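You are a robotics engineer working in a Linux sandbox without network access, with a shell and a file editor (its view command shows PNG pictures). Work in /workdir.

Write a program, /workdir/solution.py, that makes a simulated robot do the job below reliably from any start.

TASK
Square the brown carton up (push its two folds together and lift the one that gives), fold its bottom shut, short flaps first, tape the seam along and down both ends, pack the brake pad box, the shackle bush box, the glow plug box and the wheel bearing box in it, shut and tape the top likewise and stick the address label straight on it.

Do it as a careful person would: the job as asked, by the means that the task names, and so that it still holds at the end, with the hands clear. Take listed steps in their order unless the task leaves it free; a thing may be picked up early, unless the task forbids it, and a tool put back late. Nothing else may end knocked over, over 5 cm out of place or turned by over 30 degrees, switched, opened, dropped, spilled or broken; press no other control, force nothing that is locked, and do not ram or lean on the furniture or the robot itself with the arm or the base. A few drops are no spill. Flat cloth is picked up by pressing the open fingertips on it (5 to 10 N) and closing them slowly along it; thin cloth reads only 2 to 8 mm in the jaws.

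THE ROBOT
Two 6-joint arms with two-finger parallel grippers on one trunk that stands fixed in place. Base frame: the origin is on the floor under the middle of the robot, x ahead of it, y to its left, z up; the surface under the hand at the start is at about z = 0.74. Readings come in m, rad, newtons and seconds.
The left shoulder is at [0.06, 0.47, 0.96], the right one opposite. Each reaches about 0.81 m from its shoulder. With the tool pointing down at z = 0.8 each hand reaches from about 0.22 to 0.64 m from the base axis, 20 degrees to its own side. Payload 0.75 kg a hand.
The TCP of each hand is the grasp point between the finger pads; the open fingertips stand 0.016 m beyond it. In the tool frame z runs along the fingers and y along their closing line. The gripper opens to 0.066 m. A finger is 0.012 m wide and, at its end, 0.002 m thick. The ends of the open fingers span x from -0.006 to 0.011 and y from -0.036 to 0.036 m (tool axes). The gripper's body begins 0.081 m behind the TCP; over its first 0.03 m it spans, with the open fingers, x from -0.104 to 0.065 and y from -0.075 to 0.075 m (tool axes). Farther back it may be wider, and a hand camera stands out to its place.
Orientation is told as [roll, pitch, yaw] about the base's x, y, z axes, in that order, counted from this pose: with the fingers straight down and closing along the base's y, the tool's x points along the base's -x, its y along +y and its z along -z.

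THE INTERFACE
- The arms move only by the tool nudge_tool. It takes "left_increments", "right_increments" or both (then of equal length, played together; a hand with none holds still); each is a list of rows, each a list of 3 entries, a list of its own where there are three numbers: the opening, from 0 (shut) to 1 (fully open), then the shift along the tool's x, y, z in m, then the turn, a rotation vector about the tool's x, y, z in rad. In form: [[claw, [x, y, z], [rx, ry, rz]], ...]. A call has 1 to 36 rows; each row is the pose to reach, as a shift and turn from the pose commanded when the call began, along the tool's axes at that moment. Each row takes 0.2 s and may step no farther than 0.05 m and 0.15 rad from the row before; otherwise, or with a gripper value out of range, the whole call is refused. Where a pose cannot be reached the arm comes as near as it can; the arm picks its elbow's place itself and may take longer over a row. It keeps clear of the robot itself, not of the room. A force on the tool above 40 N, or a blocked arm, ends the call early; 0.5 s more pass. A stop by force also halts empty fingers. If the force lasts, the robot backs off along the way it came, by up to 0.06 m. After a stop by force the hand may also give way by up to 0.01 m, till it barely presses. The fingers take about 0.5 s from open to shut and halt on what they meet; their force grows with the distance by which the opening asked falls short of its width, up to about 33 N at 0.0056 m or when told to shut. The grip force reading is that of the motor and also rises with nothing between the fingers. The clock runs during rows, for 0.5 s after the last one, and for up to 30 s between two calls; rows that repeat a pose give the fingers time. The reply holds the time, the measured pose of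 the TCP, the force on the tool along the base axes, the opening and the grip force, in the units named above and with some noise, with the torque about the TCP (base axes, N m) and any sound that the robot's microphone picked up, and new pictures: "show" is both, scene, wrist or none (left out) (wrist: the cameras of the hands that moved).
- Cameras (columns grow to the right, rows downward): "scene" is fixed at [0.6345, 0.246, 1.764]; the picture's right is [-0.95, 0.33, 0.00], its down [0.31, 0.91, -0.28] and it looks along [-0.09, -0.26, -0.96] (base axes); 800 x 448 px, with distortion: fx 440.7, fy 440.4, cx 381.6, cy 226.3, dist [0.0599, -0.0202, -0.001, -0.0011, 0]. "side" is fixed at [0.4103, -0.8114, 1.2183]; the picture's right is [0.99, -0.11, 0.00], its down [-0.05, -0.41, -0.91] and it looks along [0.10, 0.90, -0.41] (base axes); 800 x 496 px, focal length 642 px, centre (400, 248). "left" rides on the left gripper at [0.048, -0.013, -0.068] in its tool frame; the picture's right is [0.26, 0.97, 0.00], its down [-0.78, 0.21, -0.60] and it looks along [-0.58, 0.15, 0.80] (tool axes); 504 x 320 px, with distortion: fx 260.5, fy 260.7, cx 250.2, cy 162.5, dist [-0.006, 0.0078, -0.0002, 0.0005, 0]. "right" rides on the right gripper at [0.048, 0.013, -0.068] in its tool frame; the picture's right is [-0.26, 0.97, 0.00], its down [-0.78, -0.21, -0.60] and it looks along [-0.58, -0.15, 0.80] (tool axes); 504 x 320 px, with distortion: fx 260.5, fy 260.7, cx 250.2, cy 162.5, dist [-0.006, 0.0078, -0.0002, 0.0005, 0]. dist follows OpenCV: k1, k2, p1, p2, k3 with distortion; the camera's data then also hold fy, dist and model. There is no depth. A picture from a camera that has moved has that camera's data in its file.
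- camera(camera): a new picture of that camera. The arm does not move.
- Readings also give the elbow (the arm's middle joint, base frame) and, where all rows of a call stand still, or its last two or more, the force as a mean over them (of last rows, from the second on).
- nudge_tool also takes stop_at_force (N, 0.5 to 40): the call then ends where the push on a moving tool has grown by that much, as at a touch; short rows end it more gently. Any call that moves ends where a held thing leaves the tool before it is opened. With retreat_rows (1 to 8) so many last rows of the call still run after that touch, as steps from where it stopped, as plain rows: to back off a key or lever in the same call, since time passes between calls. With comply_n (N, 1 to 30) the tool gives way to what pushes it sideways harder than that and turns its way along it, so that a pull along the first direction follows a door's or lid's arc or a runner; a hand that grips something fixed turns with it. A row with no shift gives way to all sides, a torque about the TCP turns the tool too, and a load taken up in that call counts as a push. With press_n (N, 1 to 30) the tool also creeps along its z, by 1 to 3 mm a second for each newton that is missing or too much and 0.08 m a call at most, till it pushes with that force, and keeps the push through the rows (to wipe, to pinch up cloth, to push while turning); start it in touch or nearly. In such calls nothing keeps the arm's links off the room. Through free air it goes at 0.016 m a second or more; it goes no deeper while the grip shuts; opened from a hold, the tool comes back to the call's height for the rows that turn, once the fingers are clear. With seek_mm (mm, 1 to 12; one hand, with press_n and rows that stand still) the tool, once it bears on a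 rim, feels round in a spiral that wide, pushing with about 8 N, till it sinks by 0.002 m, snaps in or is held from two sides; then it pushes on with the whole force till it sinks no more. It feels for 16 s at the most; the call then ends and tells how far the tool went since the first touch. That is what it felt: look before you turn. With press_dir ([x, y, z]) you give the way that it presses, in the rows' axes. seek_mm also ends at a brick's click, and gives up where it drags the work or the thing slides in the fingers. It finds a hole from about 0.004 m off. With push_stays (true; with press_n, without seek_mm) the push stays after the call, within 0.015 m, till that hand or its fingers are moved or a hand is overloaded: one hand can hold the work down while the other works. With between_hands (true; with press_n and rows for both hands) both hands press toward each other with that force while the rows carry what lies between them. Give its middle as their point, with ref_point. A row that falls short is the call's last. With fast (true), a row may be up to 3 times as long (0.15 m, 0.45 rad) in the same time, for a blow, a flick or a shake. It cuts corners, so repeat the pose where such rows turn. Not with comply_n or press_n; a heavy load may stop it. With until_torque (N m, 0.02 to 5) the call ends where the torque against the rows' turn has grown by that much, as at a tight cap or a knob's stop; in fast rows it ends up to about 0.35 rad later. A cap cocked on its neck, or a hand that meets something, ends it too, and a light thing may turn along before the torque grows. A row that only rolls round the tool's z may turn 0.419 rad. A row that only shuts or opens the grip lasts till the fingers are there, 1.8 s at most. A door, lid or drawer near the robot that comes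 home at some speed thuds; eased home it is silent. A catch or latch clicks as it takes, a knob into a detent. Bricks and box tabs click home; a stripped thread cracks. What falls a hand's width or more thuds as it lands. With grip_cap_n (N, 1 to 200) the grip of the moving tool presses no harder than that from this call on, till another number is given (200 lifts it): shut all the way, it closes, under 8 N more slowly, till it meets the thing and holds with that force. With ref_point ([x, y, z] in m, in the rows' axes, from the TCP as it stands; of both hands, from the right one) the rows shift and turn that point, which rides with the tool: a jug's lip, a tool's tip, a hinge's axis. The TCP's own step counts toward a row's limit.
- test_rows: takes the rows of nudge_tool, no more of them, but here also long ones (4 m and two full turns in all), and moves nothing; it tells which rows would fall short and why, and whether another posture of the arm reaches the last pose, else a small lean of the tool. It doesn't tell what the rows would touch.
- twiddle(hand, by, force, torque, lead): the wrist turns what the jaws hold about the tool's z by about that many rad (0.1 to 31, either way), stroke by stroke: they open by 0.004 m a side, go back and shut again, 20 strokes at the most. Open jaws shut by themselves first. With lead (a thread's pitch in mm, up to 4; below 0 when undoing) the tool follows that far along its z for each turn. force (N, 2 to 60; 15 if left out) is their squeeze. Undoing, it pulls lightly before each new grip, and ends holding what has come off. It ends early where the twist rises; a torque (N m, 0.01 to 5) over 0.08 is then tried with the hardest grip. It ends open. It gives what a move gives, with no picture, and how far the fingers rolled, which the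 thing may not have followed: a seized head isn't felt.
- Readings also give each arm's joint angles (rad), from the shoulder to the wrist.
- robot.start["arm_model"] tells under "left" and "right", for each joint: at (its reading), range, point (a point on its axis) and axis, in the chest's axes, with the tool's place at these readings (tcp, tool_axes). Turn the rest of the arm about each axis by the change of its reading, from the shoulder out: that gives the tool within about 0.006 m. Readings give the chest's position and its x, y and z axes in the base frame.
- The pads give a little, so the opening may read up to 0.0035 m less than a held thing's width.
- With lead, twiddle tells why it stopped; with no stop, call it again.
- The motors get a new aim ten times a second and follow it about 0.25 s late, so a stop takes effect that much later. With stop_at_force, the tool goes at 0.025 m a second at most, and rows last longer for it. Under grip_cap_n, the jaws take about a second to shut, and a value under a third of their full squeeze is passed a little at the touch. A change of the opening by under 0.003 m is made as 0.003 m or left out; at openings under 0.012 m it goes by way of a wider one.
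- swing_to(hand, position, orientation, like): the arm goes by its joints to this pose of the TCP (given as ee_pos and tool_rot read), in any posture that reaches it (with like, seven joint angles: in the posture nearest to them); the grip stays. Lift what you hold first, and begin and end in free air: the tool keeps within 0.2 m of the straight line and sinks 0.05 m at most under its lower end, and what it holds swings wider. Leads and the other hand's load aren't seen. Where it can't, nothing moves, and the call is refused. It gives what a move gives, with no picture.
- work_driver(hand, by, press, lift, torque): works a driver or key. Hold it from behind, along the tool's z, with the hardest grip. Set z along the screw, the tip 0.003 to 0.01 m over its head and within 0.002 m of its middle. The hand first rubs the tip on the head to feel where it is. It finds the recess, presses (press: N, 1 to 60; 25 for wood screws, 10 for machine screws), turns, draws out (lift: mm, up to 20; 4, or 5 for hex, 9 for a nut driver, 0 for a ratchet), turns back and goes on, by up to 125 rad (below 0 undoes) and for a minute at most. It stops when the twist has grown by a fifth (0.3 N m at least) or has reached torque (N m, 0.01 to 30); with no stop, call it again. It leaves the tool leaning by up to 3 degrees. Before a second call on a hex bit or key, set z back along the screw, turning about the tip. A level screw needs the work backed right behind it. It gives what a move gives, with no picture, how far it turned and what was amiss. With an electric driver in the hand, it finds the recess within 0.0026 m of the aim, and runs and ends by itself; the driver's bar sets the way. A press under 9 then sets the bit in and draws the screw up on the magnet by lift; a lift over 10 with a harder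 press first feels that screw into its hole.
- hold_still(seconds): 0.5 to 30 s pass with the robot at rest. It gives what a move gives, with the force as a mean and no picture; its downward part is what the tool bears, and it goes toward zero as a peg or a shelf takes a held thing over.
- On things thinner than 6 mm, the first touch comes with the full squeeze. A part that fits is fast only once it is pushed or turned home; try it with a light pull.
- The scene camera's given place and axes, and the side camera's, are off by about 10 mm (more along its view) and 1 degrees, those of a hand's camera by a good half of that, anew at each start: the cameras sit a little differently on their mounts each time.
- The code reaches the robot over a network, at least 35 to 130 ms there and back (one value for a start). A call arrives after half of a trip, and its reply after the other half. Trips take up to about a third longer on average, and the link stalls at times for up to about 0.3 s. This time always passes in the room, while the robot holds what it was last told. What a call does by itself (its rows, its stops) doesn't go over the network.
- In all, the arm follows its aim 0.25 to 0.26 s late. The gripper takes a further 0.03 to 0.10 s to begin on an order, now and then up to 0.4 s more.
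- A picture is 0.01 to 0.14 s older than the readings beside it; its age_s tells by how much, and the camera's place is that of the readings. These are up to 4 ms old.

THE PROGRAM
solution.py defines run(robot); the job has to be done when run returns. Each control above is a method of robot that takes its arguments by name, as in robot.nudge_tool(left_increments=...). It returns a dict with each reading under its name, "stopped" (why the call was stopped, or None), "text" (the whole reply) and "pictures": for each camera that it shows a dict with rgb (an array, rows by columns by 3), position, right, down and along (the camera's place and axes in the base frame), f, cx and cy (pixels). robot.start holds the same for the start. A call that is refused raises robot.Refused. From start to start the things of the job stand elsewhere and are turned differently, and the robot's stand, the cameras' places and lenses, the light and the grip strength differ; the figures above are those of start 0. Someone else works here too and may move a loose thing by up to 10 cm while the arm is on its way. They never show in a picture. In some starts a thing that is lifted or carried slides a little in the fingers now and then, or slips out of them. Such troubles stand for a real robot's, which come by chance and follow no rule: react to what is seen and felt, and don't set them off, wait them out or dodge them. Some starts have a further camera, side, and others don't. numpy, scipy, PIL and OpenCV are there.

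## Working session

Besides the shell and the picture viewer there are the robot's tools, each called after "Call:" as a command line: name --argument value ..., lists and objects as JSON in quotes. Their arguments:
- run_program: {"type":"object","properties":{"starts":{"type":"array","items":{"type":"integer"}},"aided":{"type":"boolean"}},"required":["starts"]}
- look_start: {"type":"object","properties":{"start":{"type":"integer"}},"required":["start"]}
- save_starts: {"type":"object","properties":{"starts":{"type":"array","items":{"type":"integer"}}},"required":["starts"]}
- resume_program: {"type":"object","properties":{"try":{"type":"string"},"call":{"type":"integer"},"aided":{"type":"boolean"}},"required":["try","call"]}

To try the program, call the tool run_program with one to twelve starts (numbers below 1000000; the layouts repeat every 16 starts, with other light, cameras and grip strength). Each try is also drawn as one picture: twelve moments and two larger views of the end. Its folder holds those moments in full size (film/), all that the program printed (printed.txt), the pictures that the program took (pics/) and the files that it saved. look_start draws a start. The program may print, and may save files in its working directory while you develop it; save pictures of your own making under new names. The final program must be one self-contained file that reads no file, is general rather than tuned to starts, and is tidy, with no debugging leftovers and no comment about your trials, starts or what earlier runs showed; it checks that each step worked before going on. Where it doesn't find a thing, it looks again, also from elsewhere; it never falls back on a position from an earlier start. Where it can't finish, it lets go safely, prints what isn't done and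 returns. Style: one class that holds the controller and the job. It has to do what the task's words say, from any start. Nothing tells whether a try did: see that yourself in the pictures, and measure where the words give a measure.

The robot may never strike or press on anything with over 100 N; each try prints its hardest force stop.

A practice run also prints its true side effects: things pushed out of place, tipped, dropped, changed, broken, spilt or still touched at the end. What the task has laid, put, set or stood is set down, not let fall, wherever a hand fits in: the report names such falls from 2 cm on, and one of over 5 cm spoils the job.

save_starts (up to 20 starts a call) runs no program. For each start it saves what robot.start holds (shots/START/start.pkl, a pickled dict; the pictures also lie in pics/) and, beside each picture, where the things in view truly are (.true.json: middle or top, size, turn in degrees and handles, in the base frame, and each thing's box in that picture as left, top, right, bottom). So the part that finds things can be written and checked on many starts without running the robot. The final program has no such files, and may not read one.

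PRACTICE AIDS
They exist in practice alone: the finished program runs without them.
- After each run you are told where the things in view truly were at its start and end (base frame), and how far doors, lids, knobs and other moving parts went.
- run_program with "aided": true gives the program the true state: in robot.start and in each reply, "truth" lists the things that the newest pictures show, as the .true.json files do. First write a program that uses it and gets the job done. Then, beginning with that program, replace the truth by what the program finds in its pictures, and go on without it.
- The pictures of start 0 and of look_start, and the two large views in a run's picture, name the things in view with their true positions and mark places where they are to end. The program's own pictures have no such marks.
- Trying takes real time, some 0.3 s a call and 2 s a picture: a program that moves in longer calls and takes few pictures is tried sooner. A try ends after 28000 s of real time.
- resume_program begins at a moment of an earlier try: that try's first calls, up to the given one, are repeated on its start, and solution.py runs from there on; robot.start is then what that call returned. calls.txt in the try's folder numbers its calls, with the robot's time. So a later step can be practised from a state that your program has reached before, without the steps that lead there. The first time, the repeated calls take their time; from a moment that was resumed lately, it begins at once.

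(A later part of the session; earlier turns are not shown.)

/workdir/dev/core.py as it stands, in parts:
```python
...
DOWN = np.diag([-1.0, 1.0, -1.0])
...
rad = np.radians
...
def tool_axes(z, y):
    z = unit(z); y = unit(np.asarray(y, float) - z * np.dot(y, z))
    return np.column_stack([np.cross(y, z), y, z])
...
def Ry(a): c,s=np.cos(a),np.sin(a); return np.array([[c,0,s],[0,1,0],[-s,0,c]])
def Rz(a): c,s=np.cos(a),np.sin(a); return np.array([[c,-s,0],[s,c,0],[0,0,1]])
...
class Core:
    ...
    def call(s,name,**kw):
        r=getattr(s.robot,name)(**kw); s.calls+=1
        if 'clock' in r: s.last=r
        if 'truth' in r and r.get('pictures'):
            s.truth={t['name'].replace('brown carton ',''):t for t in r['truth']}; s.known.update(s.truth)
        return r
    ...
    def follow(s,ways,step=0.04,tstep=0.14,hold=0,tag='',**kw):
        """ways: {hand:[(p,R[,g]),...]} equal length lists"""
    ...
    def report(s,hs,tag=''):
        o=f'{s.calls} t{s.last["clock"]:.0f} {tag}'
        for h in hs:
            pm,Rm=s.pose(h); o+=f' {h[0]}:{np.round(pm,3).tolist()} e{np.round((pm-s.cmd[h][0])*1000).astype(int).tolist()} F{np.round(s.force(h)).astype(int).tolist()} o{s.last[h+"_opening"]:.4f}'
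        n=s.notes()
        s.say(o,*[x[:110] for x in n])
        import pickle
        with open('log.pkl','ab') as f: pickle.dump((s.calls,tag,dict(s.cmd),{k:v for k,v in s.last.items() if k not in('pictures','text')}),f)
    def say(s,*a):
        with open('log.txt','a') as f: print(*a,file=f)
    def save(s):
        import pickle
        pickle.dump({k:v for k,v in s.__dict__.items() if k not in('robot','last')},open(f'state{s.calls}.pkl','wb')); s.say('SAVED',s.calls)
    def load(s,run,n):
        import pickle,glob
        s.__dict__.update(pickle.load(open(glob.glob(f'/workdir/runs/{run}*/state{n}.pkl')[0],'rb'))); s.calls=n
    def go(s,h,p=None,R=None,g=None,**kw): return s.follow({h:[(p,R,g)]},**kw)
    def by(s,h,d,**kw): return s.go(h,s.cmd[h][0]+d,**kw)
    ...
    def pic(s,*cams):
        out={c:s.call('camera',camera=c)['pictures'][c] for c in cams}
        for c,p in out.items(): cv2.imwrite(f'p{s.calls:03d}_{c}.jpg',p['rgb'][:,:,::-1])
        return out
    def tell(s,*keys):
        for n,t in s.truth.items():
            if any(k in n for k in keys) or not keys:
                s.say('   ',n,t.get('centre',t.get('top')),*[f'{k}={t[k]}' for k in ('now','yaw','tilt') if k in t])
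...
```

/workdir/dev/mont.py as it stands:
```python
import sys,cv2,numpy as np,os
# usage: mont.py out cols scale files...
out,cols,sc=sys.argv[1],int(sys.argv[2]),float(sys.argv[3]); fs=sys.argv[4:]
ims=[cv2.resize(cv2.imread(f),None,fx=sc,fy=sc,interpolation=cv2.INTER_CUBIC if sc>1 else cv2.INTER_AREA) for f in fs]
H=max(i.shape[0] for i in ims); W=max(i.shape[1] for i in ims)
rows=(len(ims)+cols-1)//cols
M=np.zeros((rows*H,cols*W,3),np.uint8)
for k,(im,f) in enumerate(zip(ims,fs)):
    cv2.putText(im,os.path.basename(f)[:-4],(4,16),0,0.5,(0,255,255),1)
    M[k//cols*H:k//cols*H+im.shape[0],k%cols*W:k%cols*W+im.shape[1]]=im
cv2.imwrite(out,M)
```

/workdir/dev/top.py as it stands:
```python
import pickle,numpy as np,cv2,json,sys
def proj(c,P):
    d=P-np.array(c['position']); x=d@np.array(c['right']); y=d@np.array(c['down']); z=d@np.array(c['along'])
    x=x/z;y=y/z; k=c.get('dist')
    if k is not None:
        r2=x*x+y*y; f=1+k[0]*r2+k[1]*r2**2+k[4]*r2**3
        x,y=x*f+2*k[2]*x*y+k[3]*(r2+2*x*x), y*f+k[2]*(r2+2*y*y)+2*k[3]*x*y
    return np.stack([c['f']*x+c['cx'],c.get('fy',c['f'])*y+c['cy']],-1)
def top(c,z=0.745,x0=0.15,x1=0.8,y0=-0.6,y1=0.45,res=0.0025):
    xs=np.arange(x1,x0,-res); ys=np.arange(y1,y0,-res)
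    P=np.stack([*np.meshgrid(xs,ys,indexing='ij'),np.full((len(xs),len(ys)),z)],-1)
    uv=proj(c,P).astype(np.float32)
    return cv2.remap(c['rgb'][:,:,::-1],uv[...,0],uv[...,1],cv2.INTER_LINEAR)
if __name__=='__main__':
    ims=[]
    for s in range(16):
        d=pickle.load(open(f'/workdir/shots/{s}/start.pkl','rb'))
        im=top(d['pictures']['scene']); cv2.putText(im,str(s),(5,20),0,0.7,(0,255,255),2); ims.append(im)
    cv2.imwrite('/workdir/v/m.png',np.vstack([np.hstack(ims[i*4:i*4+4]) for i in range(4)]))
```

View /workdir/v/m.png

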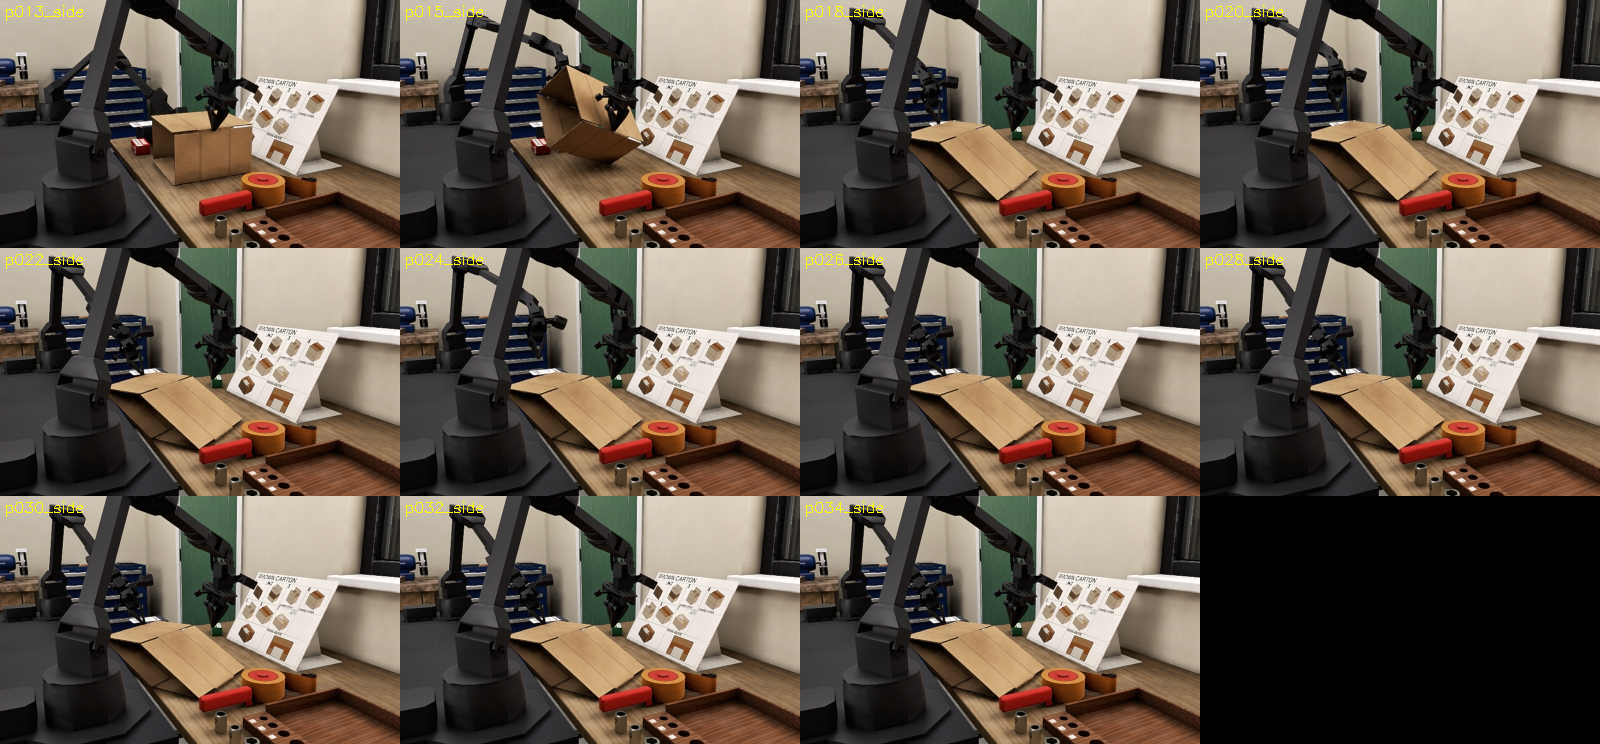

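```bash
cd /workdir; ls runs/00[2-5]*/ runs/002*/pics | head -80; ls v pics | head -40
```

```text
runs/002_start0/:
calls.txt
film
film.png
pics
printed.txt
solution.py

runs/002_start0/pics:
000_left.json
000_left.png
000_right.json
000_right.png
000_scene.json
000_scene.png
000_side.json
000_side.png
001_right.json
001_right.png
002_right.json
002_right.png
003_right.json
003_right.png
005_right.json
005_right.png
006_right.json
006_right.png
007_right.json
007_right.png
009_right.json
009_right.png
011_right.json
011_right.png
012_left.json
012_left.png
012_scene.json
012_scene.png
013_left.json
013_left.png
014_side.json
014_side.png

runs/003_start0/:
calls.txt
film
film.png
pics
printed.txt
solution.py
test.txt

runs/004_start0/:
calls.txt
film
film.png
pics
printed.txt
solution.py

runs/005_start0/:
calls.txt
film
film.png
log.pkl
log.txt
p004_side.jpg
p006_side.jpg
p008_side.jpg
p010_side.jpg
p012_side.jpg
p014_side.jpg
p016_side.jpg
p018_side.jpg
pics
printed.txt
solution.py
state18.pkl
pics:

v:
m.png
m2.png
scenes0.png
scenes1.png
sides.png
test.txt
```

```bash
cd /workdir; python3 dev/mont.py v/m.png 3 1.0 runs/002_start0/pics/00[1-9]_right.png runs/002_start0/pics/011_right.png runs/002_start0/pics/012_left.png; cat runs/002_start0/calls.txt | cut -c1-200
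```

```text
1 3.0 s nudge_tool
2 4.3 s nudge_tool
3 5.5 s nudge_tool
4 8.4 s nudge_tool
5 10.0 s nudge_tool
6 11.2 s nudge_tool
7 12.9 s nudge_tool
8 14.3 s nudge_tool
9 15.0 s nudge_tool
10 16.8 s nudge_tool
11 18.6 s nudge_tool
12 18.6 s camera
```

View /workdir/v/m.png

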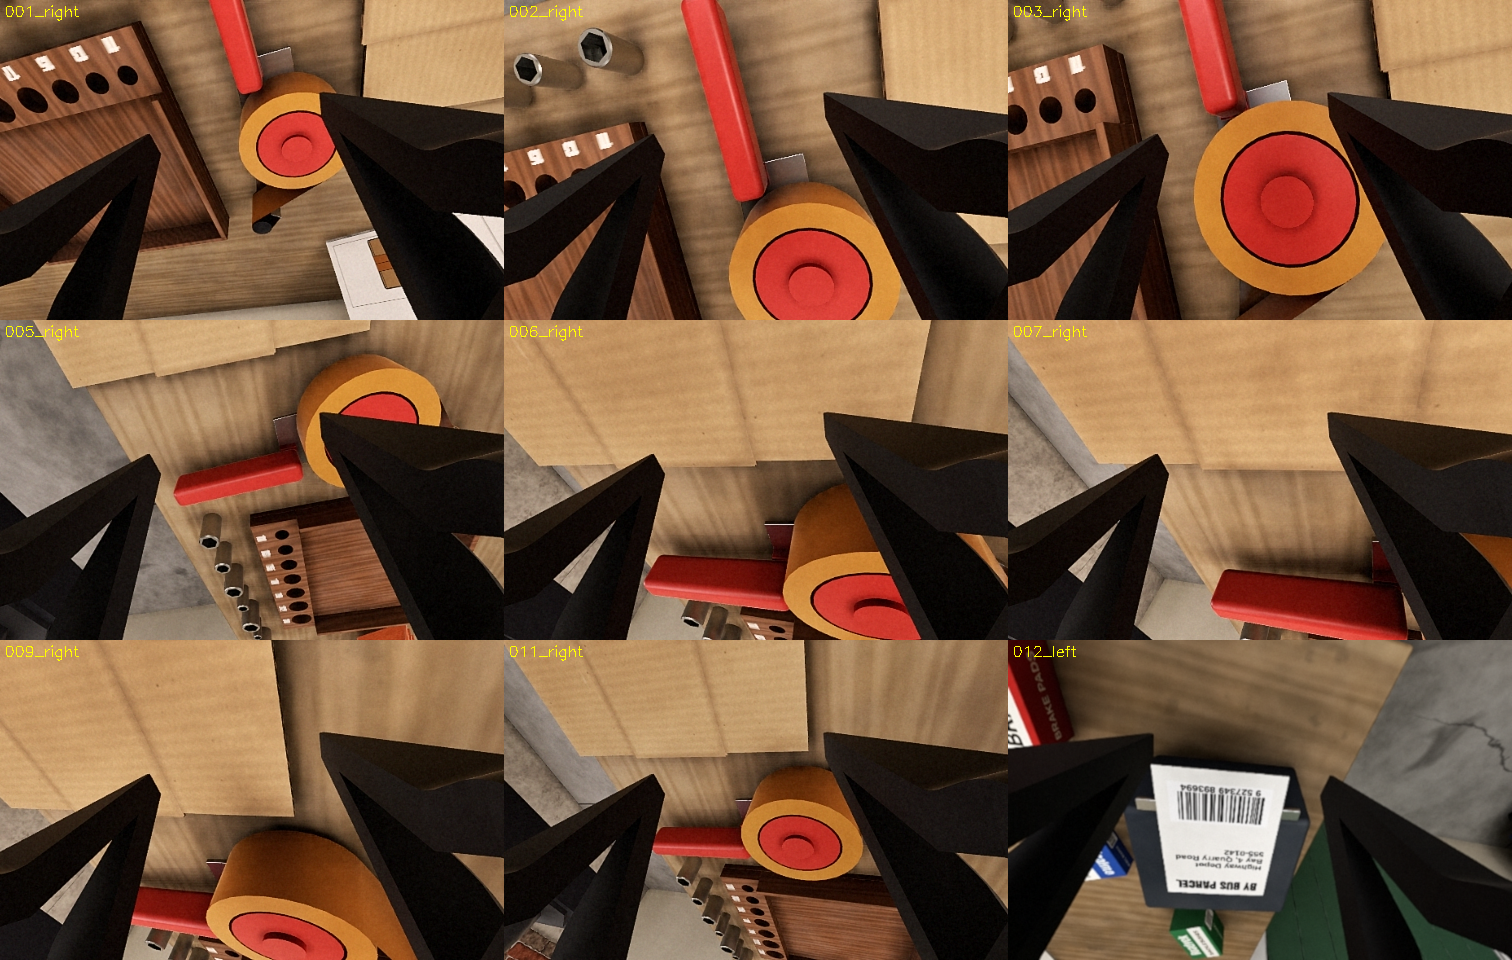

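```bash
cd /workdir; cat > solution.py <<'E'
import sys; sys.path.insert(0,'/workdir/dev')
from core import *
def run(robot):
    b=Core(robot)
    b.follow({'right':[([0.45,-0.41,0.95],DOWN,1),([0.60,-0.41,0.86],Ry(rad(-10))@DOWN)]},hold=1); b.pic('right')
    b.follow({'right':[([0.62,-0.41,0.82],Ry(rad(10))@DOWN)]},hold=1); b.pic('right')
    b.follow({'right':[([0.55,-0.41,0.9],DOWN),([0.44,-0.402,0.86],Rz(rad(2))@DOWN)]},hold=1); b.pic('right'); b.tell('gun')
    b.follow({'right':[([0.44,-0.402,0.765],None)]},hold=1,step=0.02); b.pic('right')
    b.follow({'right':[(None,None,0)]},hold=4); b.pic('right','side'); b.tell('gun'); b.save()
    b.by('right',0.12*Z,step=0.02,hold=1); b.pic('right','side'); b.tell('gun')
    b.follow({'right':[([0.35,-0.30,0.92],Rz(rad(50))@DOWN)],'left':[([0.42,0.02,0.98],tool_axes([0.3,-0.7,-0.5],[1,0,0]))]},hold=1); b.pic('left','side','scene'); b.tell('gun')
    b.save()
E
```

```text
(no output)
```

Call:
run_program --starts '[0]' --aided true

```text
start 0: the program ran to its end; ended at 17 s after 18 calls; force stops 0; side effects: tape gun was pushed out of place; tape gun is still touched; picture: runs/019_start0/film.png
truly, at the start (base frame, m): brown carton middle [0.443, -0.035, 0.742], turned -93.0 degrees; brake pad box middle [0.378, 0.154, 0.759], turned -174.0 degrees; brown carton inside top [0.398, -0.033, 0.818], turned -93.0 degrees; shackle bush box middle [0.668, 0.313, 0.76], turned -154.0 degrees; glow plug box middle [0.472, 0.165, 0.752], turned -85.0 degrees; wheel bearing box middle [0.551, 0.189, 0.751], turned 22.0 degrees; address label middle [0.443, 0.309, 0.815], turned -83.0 degrees; label feeder middle [0.469, 0.312, 0.777], turned -83.0 degrees; brown carton back bottom flap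 middle [0.346, -0.18, 0.751], turned to 0.0 degrees (shut 90.0, open 0.0); brown carton front bottom flap middle [0.354, -0.03, 0.742], turned to 0.0 degrees (shut 90.0, open 0.0); brown carton left bottom flap middle [0.36, 0.004, 0.748], turned to 0.0 degrees (shut 90.0, open 0.0); brown carton right bottom flap middle [0.349, -0.215, 0.744], turned to -0.0 degrees (shut 90.0, open 0.0); brown carton back wall middle [0.435, -0.185, 0.751], turned to 178.0 degrees (shut 90.0, open 0.0); brown carton left wall middle [0.445, 0.0, 0.748], turned to 2.0 degrees (shut 90.0, open 0.0); brown carton right wall middle [0.433, -0.22, 0.744], turned to 2.0 degrees (shut 90.0, open 0.0); brown carton back top flap middle [0.524, -0.189, 0.751], turned to 0.0 degrees (shut 90.0, open 0.0)
truly, at the end (base frame, m): brake pad box middle [0.378, 0.156, 0.759], turned -174.0 degrees; brown carton inside top [0.356, 0.014, 0.822], turned -84.0 degrees; shackle bush box middle [0.668, 0.313, 0.76], turned -154.0 degrees; glow plug box middle [0.471, 0.186, 0.752], turned -85.0 degrees; wheel bearing box middle [0.551, 0.189, 0.751], turned 22.0 degrees; address label middle [0.443, 0.309, 0.815], turned -83.0 degrees; red tape gun middle [0.386, -0.26, 0.861], turned 40.0 degrees; brown carton right bottom flap middle [0.334, -0.171, 0.742], turned to 0.0 degrees (shut 90.0, open 0.0); brown carton left wall middle [0.397, 0.056, 0.753], turned to 2.0 degrees (shut 90.0, open 0.0); seventeen millimetre socket middle [0.367, -0.479, 0.76], turned -90.0 degrees; brown carton right wall middle [0.419, -0.163, 0.742], turned to 2.0 degrees (shut 90.0, open 0.0); brown carton left top flap middle [0.481, 0.065, 0.753], turned to 0.0 degrees (shut 90.0, open 0.0); brown carton back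 bottom flap middle [0.327, -0.137, 0.75], turned to 0.0 degrees (shut 90.0, open 0.0); brown carton front top flap middle [0.489, 0.03, 0.746], turned to 0.0 degrees (shut 90.0, open 0.0); brown carton left bottom flap middle [0.312, 0.048, 0.753], turned to 0.0 degrees (shut 90.0, open 0.0); brown carton back wall middle [0.415, -0.128, 0.749], turned to 178.0 degrees (shut 90.0, open 0.0)
truly, parts that move: brown carton back bottom flap turns from 90 (shut) to 0 (open) degrees: 0 at the start, 0 to 0 on the way, 0 at the end; brown carton front bottom flap turns from 90 (shut) to 0 (open) degrees: 0 at the start, 0 to 0 on the way, 0 at the end; brown carton left bottom flap turns from 90 (shut) to 0 (open) degrees: 0 at the start, 0 to 0 on the way, 0 at the end; brown carton right bottom flap turns from 90 (shut) to 0 (open) degrees: -0 at the start, -0 to -0 on the way, 0 at the end; brown carton back wall turns from 90 (shut) to 0 (open) degrees: 178 at the start, 178 to 178 on the way, 178 at the end; brown carton left wall turns from 90 (shut) to 0 (open) degrees: 2 at the start, 2 to 2 on the way, 2 at the end; brown carton right wall turns from 90 (shut) to 0 (open) degrees: 2 at the start, 2 to 2 on the way, 2 at the end; brown carton back top flap turns from 90 (shut) to 0 (open) degrees: 0 at the start, 0 to 0 on the way, 0 at the end
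```

```bash
cd /workdir; D=$(ls -d runs/* | tail -1); cat $D/log.txt | cut -c1-170; cat > dev/mont.py <<'E'
import sys,cv2,numpy as np,os
out,cols,sc=sys.argv[1],int(sys.argv[2]),float(sys.argv[3]); ims=[]
W=int(sc) if sc>10 else None
for f in sys.argv[4:]:
    im=cv2.imread(f); k=W/im.shape[1] if W else sc
    im=cv2.resize(im,None,fx=k,fy=k,interpolation=cv2.INTER_AREA if k<1 else cv2.INTER_CUBIC)
    cv2.putText(im,os.path.basename(f)[:-4],(3,14),0,0.5,(0,255,255),1); ims.append(im)
h=max(i.shape[0] for i in ims); w=max(i.shape[1] for i in ims); rows=-(-len(ims)//cols)
M=np.zeros((rows*h,min(cols,len(ims))*w,3),np.uint8)
for k,i in enumerate(ims): M[k//cols*h:k//cols*h+i.shape[0],k%cols*w:k%cols*w+i.shape[1]]=i
cv2.imwrite(out,M)
E
python3 dev/mont.py v/m.png 3 504 $D/p0*.jpg
```

```text
1 t4  r:[0.596, -0.405, 0.858] e[-4, 5, -2] F[-8, -1, 1] o0.0659
3 t5  r:[0.617, -0.404, 0.818] e[-3, 6, -2] F[-13, -1, 0] o0.0659
5 t7  r:[0.441, -0.402, 0.857] e[1, 1, -3] F[6, 0, -1] o0.0659
    red tape gun [0.509, -0.381, 0.769] yaw=2.0 tilt=0
7 t9  r:[0.443, -0.398, 0.767] e[3, 4, 2] F[-1, 0, 2] o0.0659
9 t11  r:[0.443, -0.398, 0.767] e[3, 4, 2] F[1, 1, 6] o0.0218
    red tape gun [0.509, -0.378, 0.769] yaw=1.0 tilt=0
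SAVED 11
12 t13  r:[0.434, -0.4, 0.872] e[-6, 2, -13] F[1, -1, -7] o0.0218
    red tape gun [0.496, -0.38, 0.837] yaw=2.0 tilt=30
15 t16  r:[0.356, -0.308, 0.916] e[6, -8, -4] F[5, -1, -3] o0.0222 l:[0.42, 0.024, 0.98] e[0, 4, 0] F[-4, 3, 2] o0.0659
    red tape gun [0.386, -0.26, 0.861] yaw=40.0 tilt=47
SAVED 18
```

View /workdir/v/m.png

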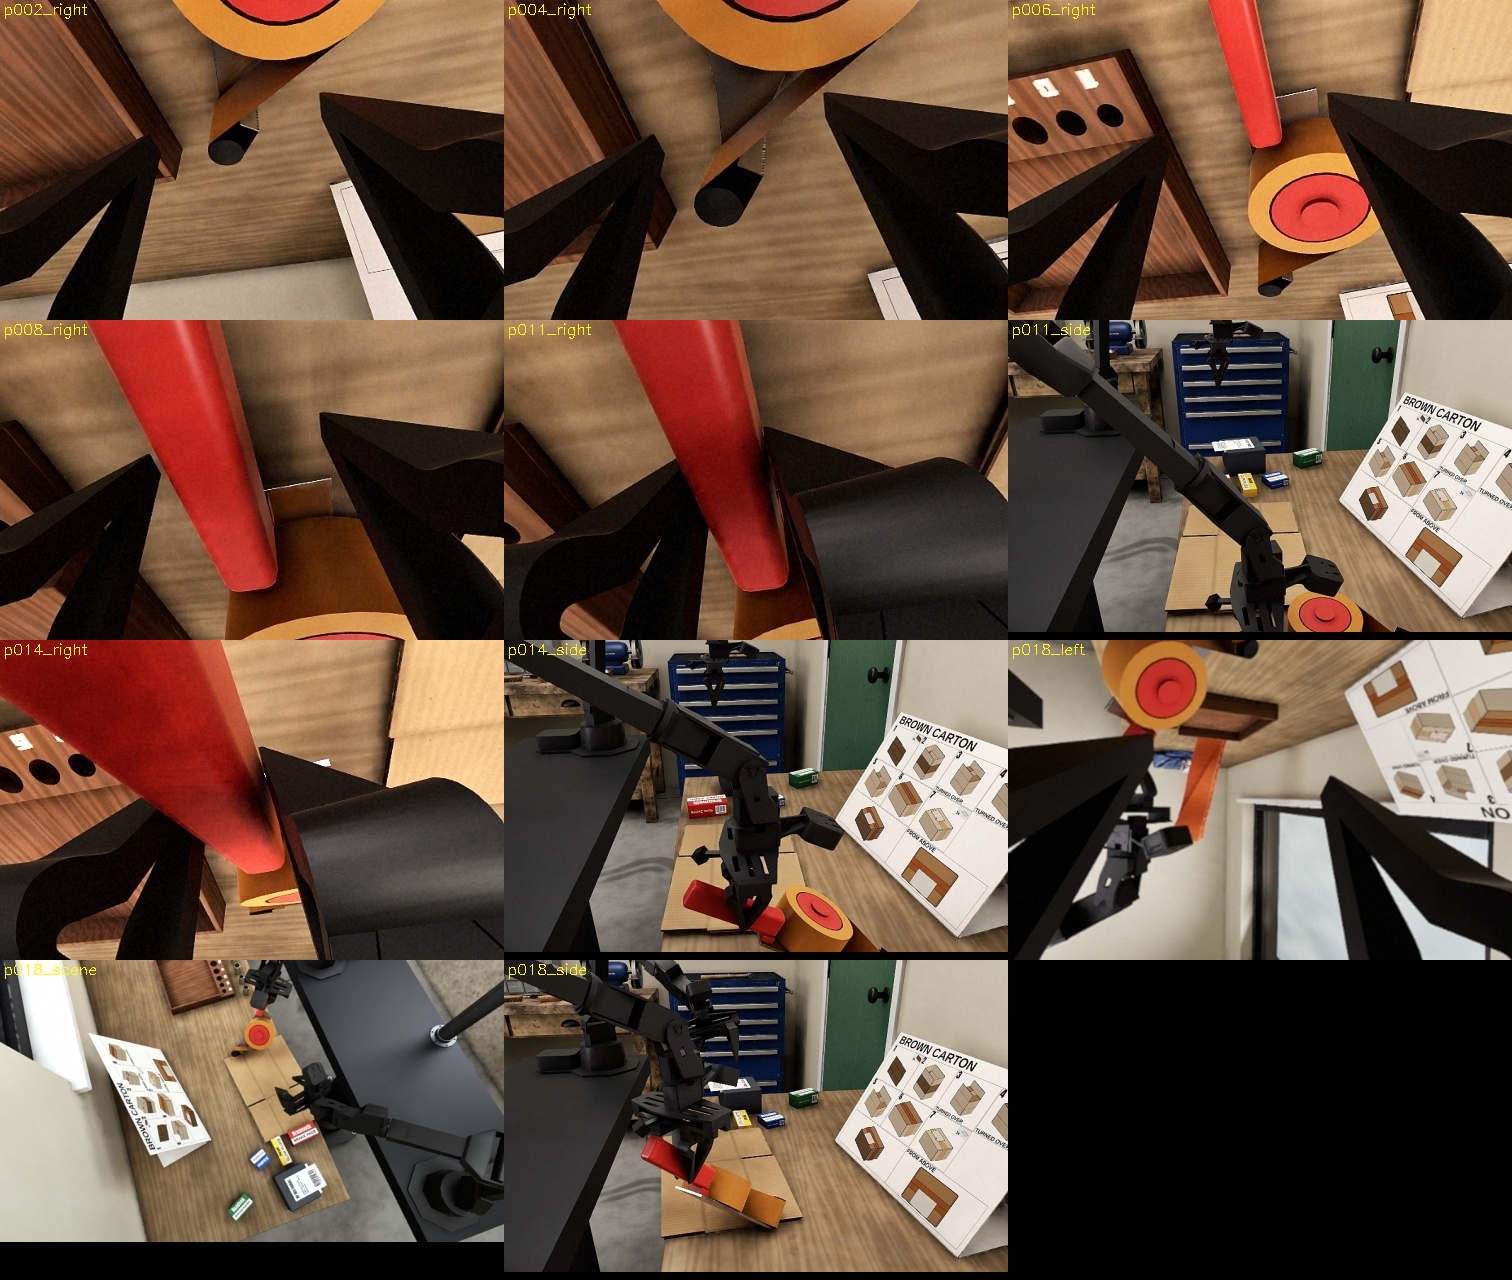

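```bash
cd /workdir; cat > /tmp/a.py <<'E'
import sys; sys.path.insert(0,'/workdir/dev')
from top import *
import glob
D='/workdir/runs/019_start0/pics/'
ims=[]
for f,z in (('002_right',0.794),('004_right',0.794),('006_right',0.794),('004_right',0.742)):
    c=json.load(open(D+f+'.json')); c['rgb']=cv2.imread(D+f+'.png')[:,:,::-1]
    if 'f' not in c: print(c.keys())
    im=top(c,z=z,x0=0.34,x1=0.70,y0=-0.48,y1=-0.30,res=0.0005)
    im=(255*(im/255.)**0.6).astype(np.uint8)
    for x in np.arange(0.36,0.7,0.02): r=int((0.70-x)/0.0005); cv2.line(im,(0,r),(12,r),(0,255,0),1); cv2.putText(im,'%.2f'%x,(12,r+4),0,0.35,(0,255,0),1)
    for y in np.arange(-0.46,-0.3,0.02): r=int((-0.30-y)/0.0005); cv2.line(im,(r,0),(r,12),(0,255,0),1); cv2.putText(im,'%d'%round(y*100),(r-12,24),0,0.35,(0,255,0),1)
    ims.append(im)
cv2.imwrite('/workdir/v/m.png',np.hstack(ims))
E
ls runs/019_start0/pics/*.png | xargs -n1 basename | tr '\n' ' '; python3 /tmp/a.py
```

```text
000_left.png 000_right.png 000_scene.png 000_side.png 002_right.png 005_right.png 007_right.png 009_right.png 012_right.png 013_side.png 015_right.png 016_side.png 019_left.png 020_side.png 021_scene.png Traceback (most recent call last):
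  File "/tmp/a.py", line 7, in <module>
    c=json.load(open(D+f+'.json')); c['rgb']=cv2.imread(D+f+'.png')[:,:,::-1]
                ~~~~^^^^^^^^^^^^^
FileNotFoundError: [Errno 2] No such file or directory: '/workdir/runs/019_start0/pics/004_right.json'
```

View /workdir/v/m.png

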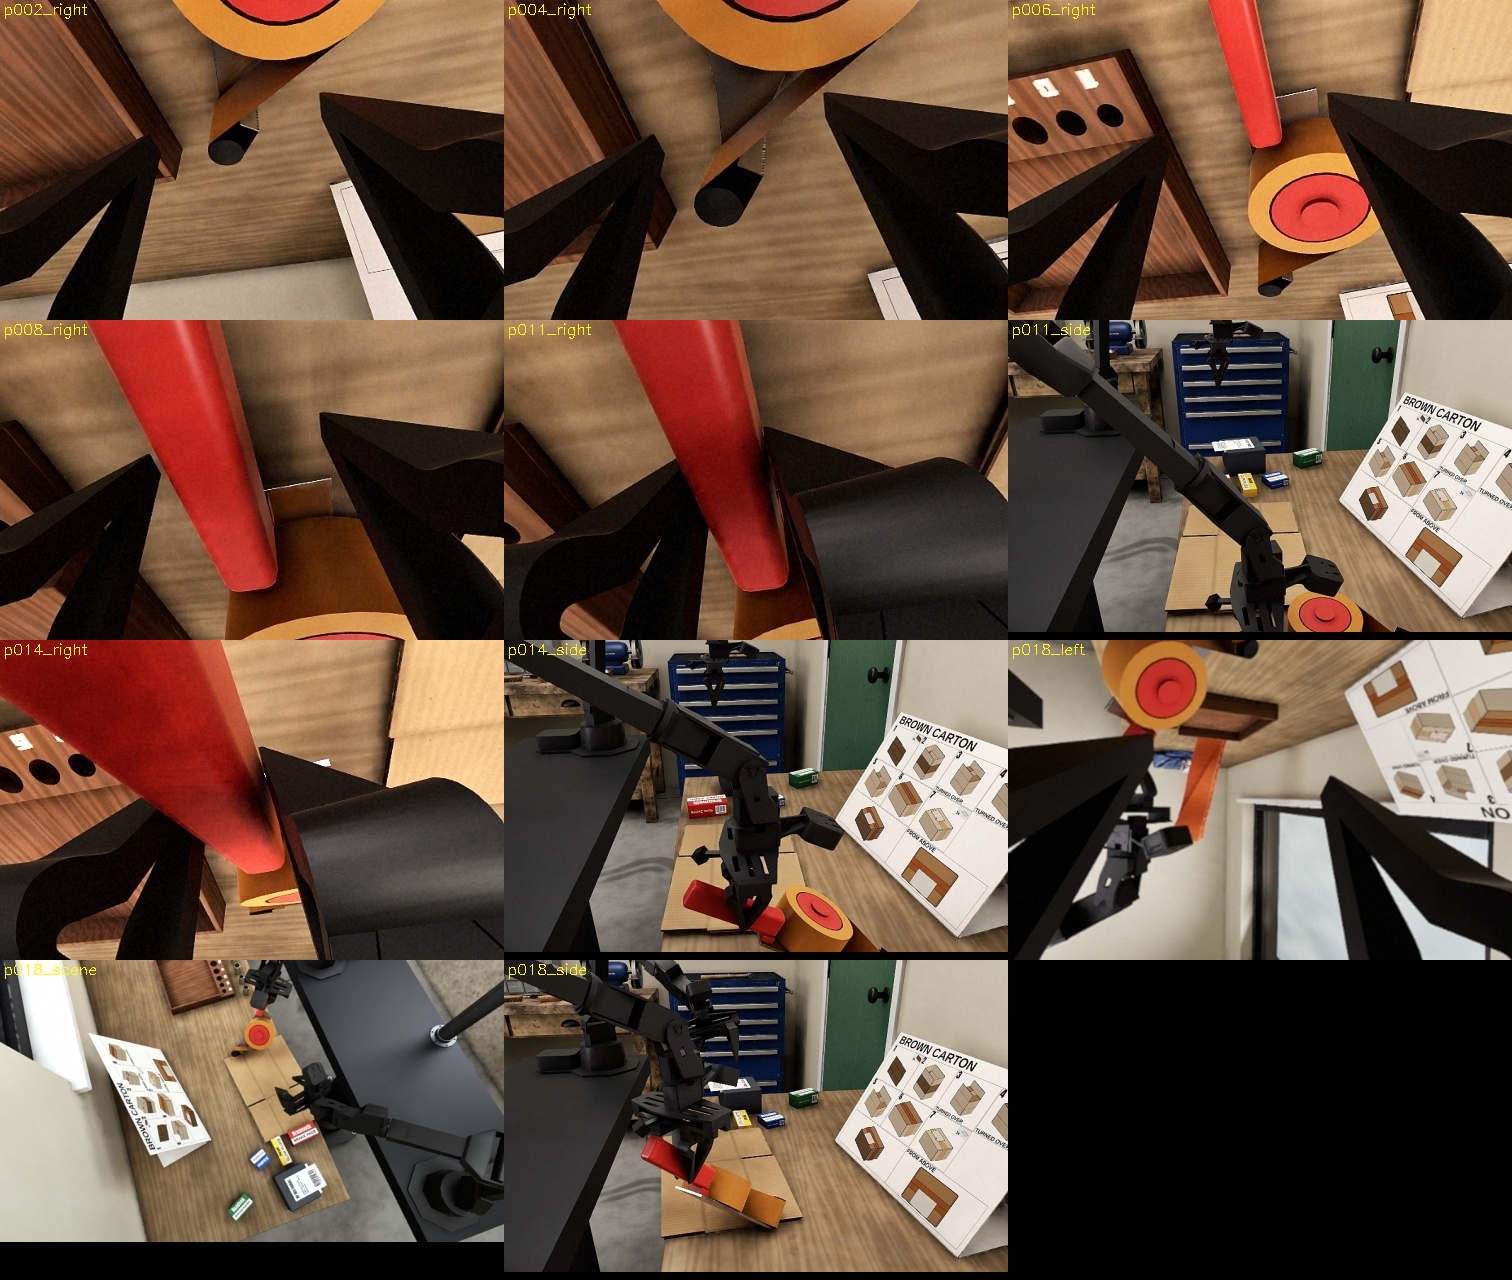

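```bash
cd /workdir; sed -i "s/(('002_right',0.794),('004_right',0.794),('006_right',0.794),('004_right',0.742))/(('002_right',0.794),('005_right',0.794),('007_right',0.794),('000_scene',0.794))/" /tmp/a.py; rm v/m.png; python3 /tmp/a.py
```

```text
(no output)
```

View /workdir/v/m.png

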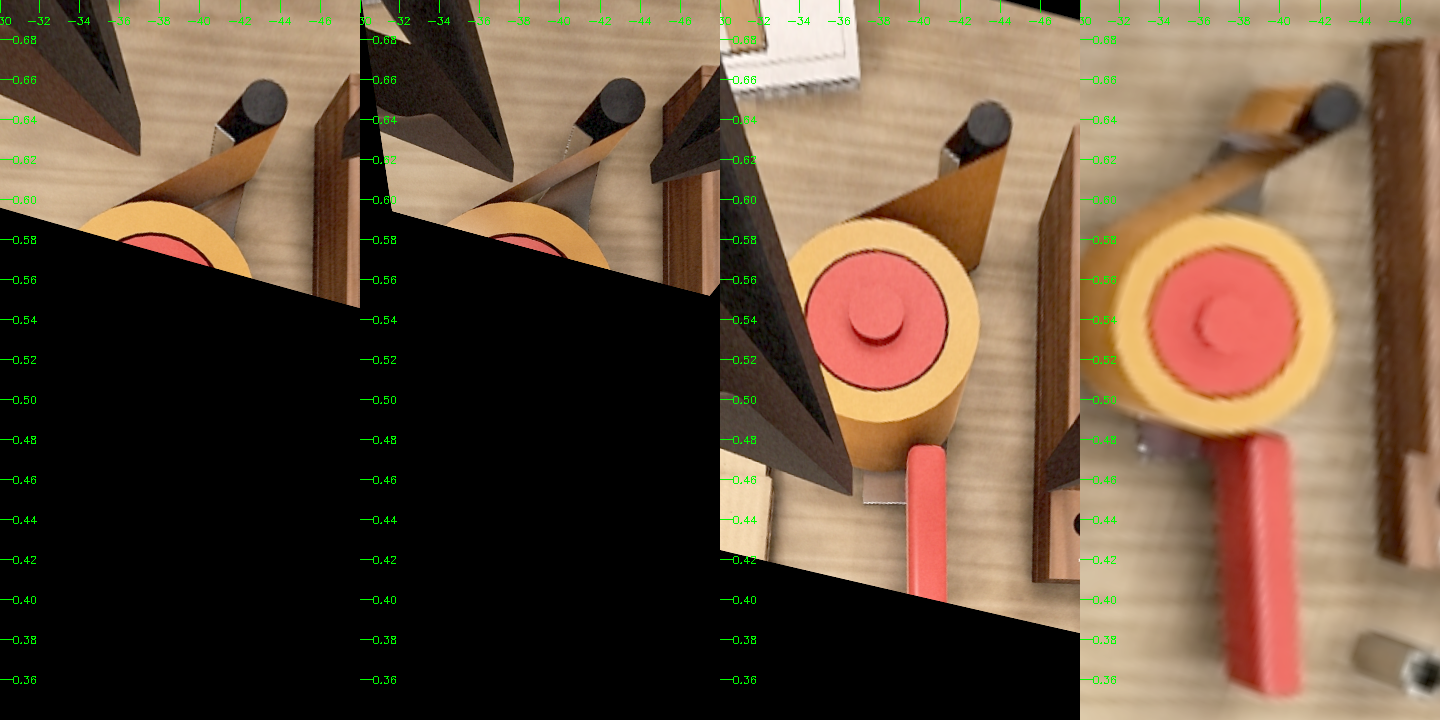

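```bash
cd /workdir; cat > /tmp/a.py <<'E'
import json,glob,numpy as np
for s in range(16):
    T={}
    for f in glob.glob(f'/workdir/shots/{s}/pics/*.true.json'):
        for t in json.load(open(f))['things']: T[t['name']]=t
    o='%2d'%s
    for n in ('brown carton','red tape gun','brake pad box','shackle bush box','glow plug box','wheel bearing box','label feeder'):
        t=T.get(n); o+=' |'+(' %4d %4d %4d'%(t['centre'][0]*1000,t['centre'][1]*1000,t['yaw']) if t else ' '*15)
    print(o)
E
python3 /tmp/a.py; cat > /tmp/b.py <<'E'
import sys; sys.path.insert(0,'/workdir/dev')
from top import *
for s in range(16):
    c=pickle.load(open(f'/workdir/shots/{s}/start.pkl','rb'))['pictures']['scene']
    print(s,np.round(c['position'],2),int(c['f']),end='; ')
E
python3 /tmp/b.py
```

```text
 0 |  443  -35  -93 |                |  378  154 -174 |  668  313 -154 |  472  165  -85 |  551  189   22 |  469  312  -83
 1 |                |                |  337  139  -91 |  633  146   -6 |  431   67  -54 |  556   57  138 |  449  221  -92
 2 |  391  -96  -75 |                |  354  120   17 |  574  117   49 |  703  200  140 |  458   99  -80 |  439  267  -80
 3 |  374  -37  -79 |                |  333  178  -92 |  560  306    6 |  422  184  -77 |  589  129 -116 |  360  324  -87
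 4 |  402 -183  -82 |                |  326   13 -175 |  609  -52 -112 |  492   14  -80 |  518  124  -15 |  365  162  -92
 5 |  382  -92  -74 |                |  365  124   99 |  538  132  -28 |  633  224 -169 |  310  248 -165 |  455  266  -78
 6 |  344  -82  -79 |                |  355  109  -88 |  519  257  124 |  548  129   42 |  438  112  -83 |  358  261  -62
 7 |                |                |  371  172  -77 |  588  324  -97 |  359  320   81 |  529  172  -86 |  466  315  -88
 8 |  371  -74  -71 |                |  615  171   21 |  407  132   67 |  310  138 -104 |  501   84  -86 |  435  285  -90
 9 |  392 -118  -92 |                |  341   61    0 |  467   51  166 |  479  233   91 |  565   58  -85 |  360  188  -89
10 |  440  -90  -68 |                |  333  115   71 |  611  130  -37 |  433  106  -90 |  635  244   97 |  430  256  -97
11 |  420 -200 -121 |                |  254   94   94 |  588  168  123 |  345   42  115 |  454   -4  -84 |  366  182  -85
12 |  455  -25  -90 |                |  330  177  -94 |  678  224   68 |  415  177  -91 |  542  268   94 |               
13 |  384 -105  -81 |                |  354  115   11 |  560  237  -19 |  675  184  -95 |  476  106 -146 |               
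14 |  470  -59  -86 |                |  408  119 -162 |  544  290  110 |  610  189  166 |  556  106  -83 |  388  276  -79
15 |  405 -125  -90 |                |  296   49   74 |  527  168  -37 |  577   80  -12 |  436   42  -44 |  366  217  -90
0 [0.63 0.25 1.76] 440; 1 [0.46 0.06 2.14] 591; 2 [ 0.56 -0.04  1.75] 478; 3 [0.13 0.01 1.76] 512; 4 [ 0.25 -0.19  1.78] 488; 5 [ 0.17 -0.16  1.72] 441; 6 [ 0.12 -0.13  1.75] 458; 7 [-0.04 -0.02  2.06] 610; 8 [0.14 0.12 1.7 ] 432; 9 [0.65 0.07 1.72] 520; 10 [0.02 0.07 2.02] 610; 11 [ 0.19 -0.02  1.74] 474; 12 [ 0.68 -0.04  1.7 ] 476; 13 [0.2  0.04 1.74] 482; 14 [0.32 0.06 1.74] 513; 15 [ 0.03 -0.08  2.04] 610; 
```

```bash
cd /workdir; cat > solution.py <<'E'
import sys; sys.path.insert(0,'/workdir/dev')
from core import *
def run(robot):
    b=Core(robot)
    def look(*c): b.pic(*c); b.tell('gun')
    R=Rz(rad(2))@DOWN
    b.follow({'right':[([0.4,-0.402,0.92],R,0.75),([0.456,-0.404,0.83],R)]},hold=1)
    b.go('right',[0.456,-0.404,0.748],step=0.015,hold=1)
    b.follow({'right':[(None,None,0)]},hold=4); look('right','side')
    b.by('right',0.12*Z,step=0.01,hold=1); look('right','side')
    b.call('hold_still',seconds=8); b.report(['right']); look('side'); b.save()
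    b.say(b.last['right_wrist_torque'],b.last['right_gripper_force'])
E
```

```text
(no output)
```

Call:
run_program --starts '[0]' --aided true

```text
start 0: the program ran to its end; ended at 19 s after 10 calls; force stops 0; side effects: tape gun was pushed out of place; tape gun is still touched; picture: runs/020_start0/film.png
truly, at the start (base frame, m): brown carton middle [0.443, -0.035, 0.742], turned -93.0 degrees; brake pad box middle [0.378, 0.154, 0.759], turned -174.0 degrees; brown carton inside top [0.398, -0.033, 0.818], turned -93.0 degrees; shackle bush box middle [0.668, 0.313, 0.76], turned -154.0 degrees; glow plug box middle [0.472, 0.165, 0.752], turned -85.0 degrees; wheel bearing box middle [0.551, 0.189, 0.751], turned 22.0 degrees; address label middle [0.443, 0.309, 0.815], turned -83.0 degrees; label feeder middle [0.469, 0.312, 0.777], turned -83.0 degrees; brown carton back bottom flap middle [0.346, -0.18, 0.751], turned to 0.0 degrees (shut 90.0, open 0.0); brown carton front bottom flap middle [0.354, -0.03, 0.742], turned to 0.0 degrees (shut 90.0, open 0.0); brown carton left bottom flap middle [0.36, 0.004, 0.748], turned to 0.0 degrees (shut 90.0, open 0.0); brown carton right bottom flap middle [0.349, -0.215, 0.744], turned to -0.0 degrees (shut 90.0, open 0.0); brown carton back wall middle [0.435, -0.185, 0.751], turned to 178.0 degrees (shut 90.0, open 0.0); brown carton left wall middle [0.445, 0.0, 0.748], turned to 2.0 degrees (shut 90.0, open 0.0); brown carton right wall middle [0.433, -0.22, 0.744], turned to 2.0 degrees (shut 90.0, open 0.0); brown carton back top flap middle [0.524, -0.189, 0.751], turned to 0.0 degrees (shut 90.0, open 0.0)
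truly, at the end (base frame, m): brown carton middle [0.443, -0.035, 0.742], turned -93.0 degrees; brake pad box middle [0.378, 0.154, 0.759], turned -174.0 degrees; brown carton inside top [0.398, -0.033, 0.818], turned -93.0 degrees; shackle bush box middle [0.668, 0.313, 0.76], turned -154.0 degrees; glow plug box middle [0.472, 0.165, 0.752], turned -85.0 degrees; wheel bearing box middle [0.551, 0.189, 0.751], turned 22.0 degrees; address label middle [0.443, 0.309, 0.815], turned -83.0 degrees; red tape gun middle [0.5, -0.381, 0.84], turned 1.0 degrees; seventeen millimetre socket middle [0.367, -0.479, 0.76], turned -90.0 degrees; fifteen millimetre socket middle [0.367, -0.535, 0.76], turned -90.0 degrees; brown carton right wall middle [0.433, -0.22, 0.744], turned to 2.0 degrees (shut 90.0, open 0.0); brown carton right top flap middle [0.518, -0.224, 0.744], turned to -0.0 degrees (shut 90.0, open 0.0); nineteen millimetre socket middle [0.367, -0.591, 0.761], turned -90.0 degrees; brown carton right bottom flap middle [0.349, -0.215, 0.744], turned to -0.0 degrees (shut 90.0, open 0.0); brown carton back wall middle [0.435, -0.185, 0.751], turned to 178.0 degrees (shut 90.0, open 0.0); brown carton back top flap middle [0.524, -0.189, 0.751], turned to 0.0 degrees (shut 90.0, open 0.0)
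truly, parts that move: brown carton back bottom flap turns from 90 (shut) to 0 (open) degrees: 0 at the start, 0 to 0 on the way, 0 at the end; brown carton front bottom flap turns from 90 (shut) to 0 (open) degrees: 0 at the start, 0 to 0 on the way, 0 at the end; brown carton left bottom flap turns from 90 (shut) to 0 (open) degrees: 0 at the start, 0 to 0 on the way, 0 at the end; brown carton right bottom flap turns from 90 (shut) to 0 (open) degrees: -0 at the start, -0 to -0 on the way, -0 at the end; brown carton back wall turns from 90 (shut) to 0 (open) degrees: 178 at the start, 178 to 178 on the way, 178 at the end; brown carton left wall turns from 90 (shut) to 0 (open) degrees: 2 at the start, 2 to 2 on the way, 2 at the end; brown carton right wall turns from 90 (shut) to 0 (open) degrees: 2 at the start, 2 to 2 on the way, 2 at the end; brown carton back top flap turns from 90 (shut) to 0 (open) degrees: 0 at the start, 0 to 0 on the way, 0 at the end
```

```bash
cd /workdir; D=$(ls -d runs/* | tail -1); cat $D/log.txt | cut -c1-170; rm v/m.png; python3 dev/mont.py v/m.png 3 504 $D/p0*.jpg
```

```text
1 t3  r:[0.453, -0.399, 0.83] e[-3, 5, 0] F[-5, -1, 2] o0.0499
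2 t5  r:[0.458, -0.398, 0.756] e[2, 6, 8] F[-3, -1, 12] o0.0499
3 t7  r:[0.458, -0.392, 0.756] e[2, 12, 8] F[-3, 3, 10] o0.0199
    red tape gun [0.508, -0.37, 0.769] yaw=3.0 tilt=0
6 t10  r:[0.446, -0.402, 0.854] e[-10, 2, -14] F[0, 1, -8] o0.0195
    red tape gun [0.498, -0.381, 0.838] yaw=1.0 tilt=32
9 t19  r:[0.447, -0.402, 0.856] e[-9, 2, -11] F[2, -1, -7] o0.0195
    red tape gun [0.5, -0.381, 0.84] yaw=1.0 tilt=32
SAVED 10
[-0.06, 0.31, 0.09] 33.4
```

View /workdir/v/m.png

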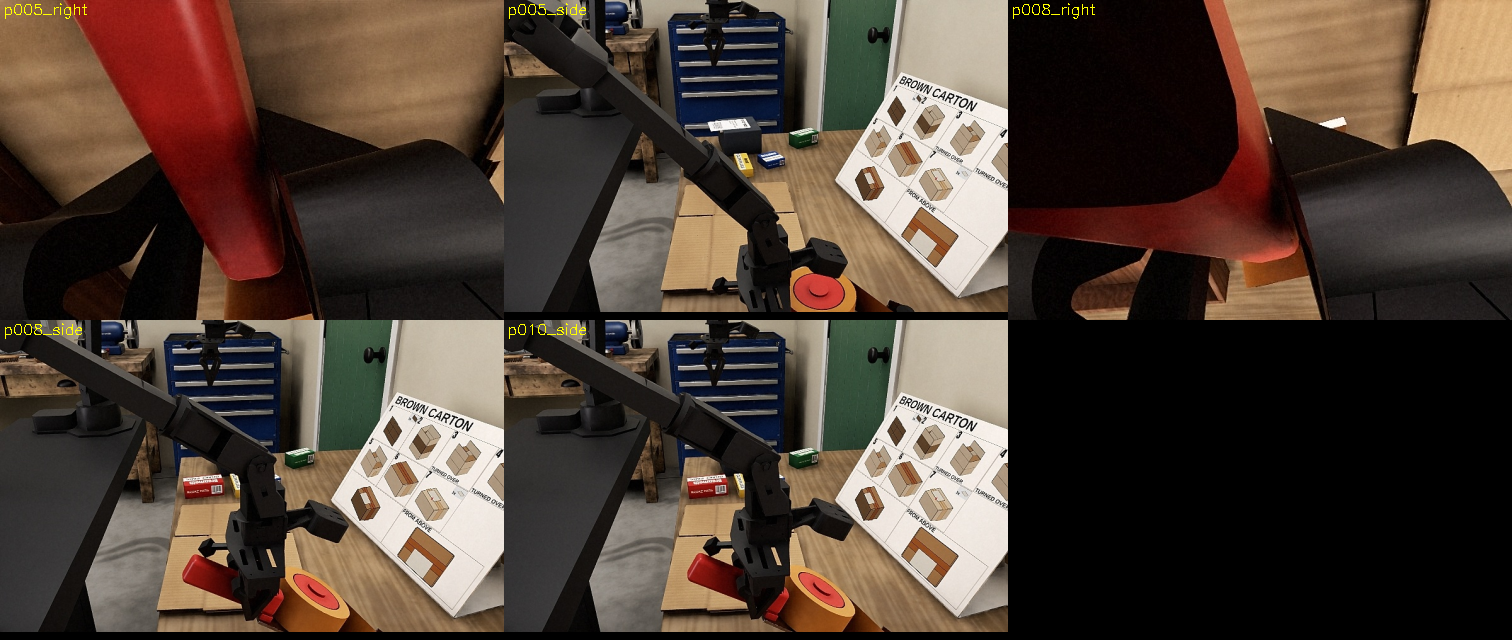

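```bash
cd /workdir; cat > solution.py <<'E'
import sys; sys.path.insert(0,'/workdir/dev')
from core import *
def run(robot):
    b=Core(robot); b.load('020',10)
    def look(*c): b.pic(*c); b.tell('gun','tape')
    b.by('right',0.12*Z,step=0.01,hold=1); look('side')
    d=rad(b.truth['red tape gun']['tilt'])
    gx=-X*np.cos(d)+Z*np.sin(d); G=np.column_stack([gx,Y,np.cross(gx,Y)]); ro=G@[0.192,-0.033,0.013]
    def P(p,lean,t=-X):
        l=rad(lean); a=-Z*np.cos(l)-t*np.sin(l); bl=-t*np.cos(l)+Z*np.sin(l)
        R=np.column_stack([a,bl,np.cross(a,bl)])@G.T
        return (np.array(p)-R@ro,R)
    b.G=G; b.ro=ro
    RL=tool_axes([0.2,-0.6,-0.75],[1,0.3,0])
    b.follow({'right':[P([0.5,-0.2,0.82],30)],'left':[([0.42,-0.02,0.85],RL,1)]},hold=1,step=0.02,tstep=0.08); look('side','left')
    b.follow({'right':[P([0.54,-0.2,0.775],30)],'left':[([0.44,-0.04,0.757],RL,1)]},hold=1,step=0.02); b.save()
    b.follow({'right':[P([0.54,-0.2,0.755],30)]},hold=2,step=0.005); look('side','left')
    b.follow({'right':[P([0.48,-0.2,0.755],30)]},hold=2,step=0.005); look('side','left')
    b.follow({'right':[P([0.40,-0.2,0.755],30)]},hold=2,step=0.005); look('side','left'); b.save()
    b.follow({'right':[P([0.39,-0.2,0.79],0)]},hold=2,step=0.005); look('side','left'); b.save()
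E
```

```text
(no output)
```

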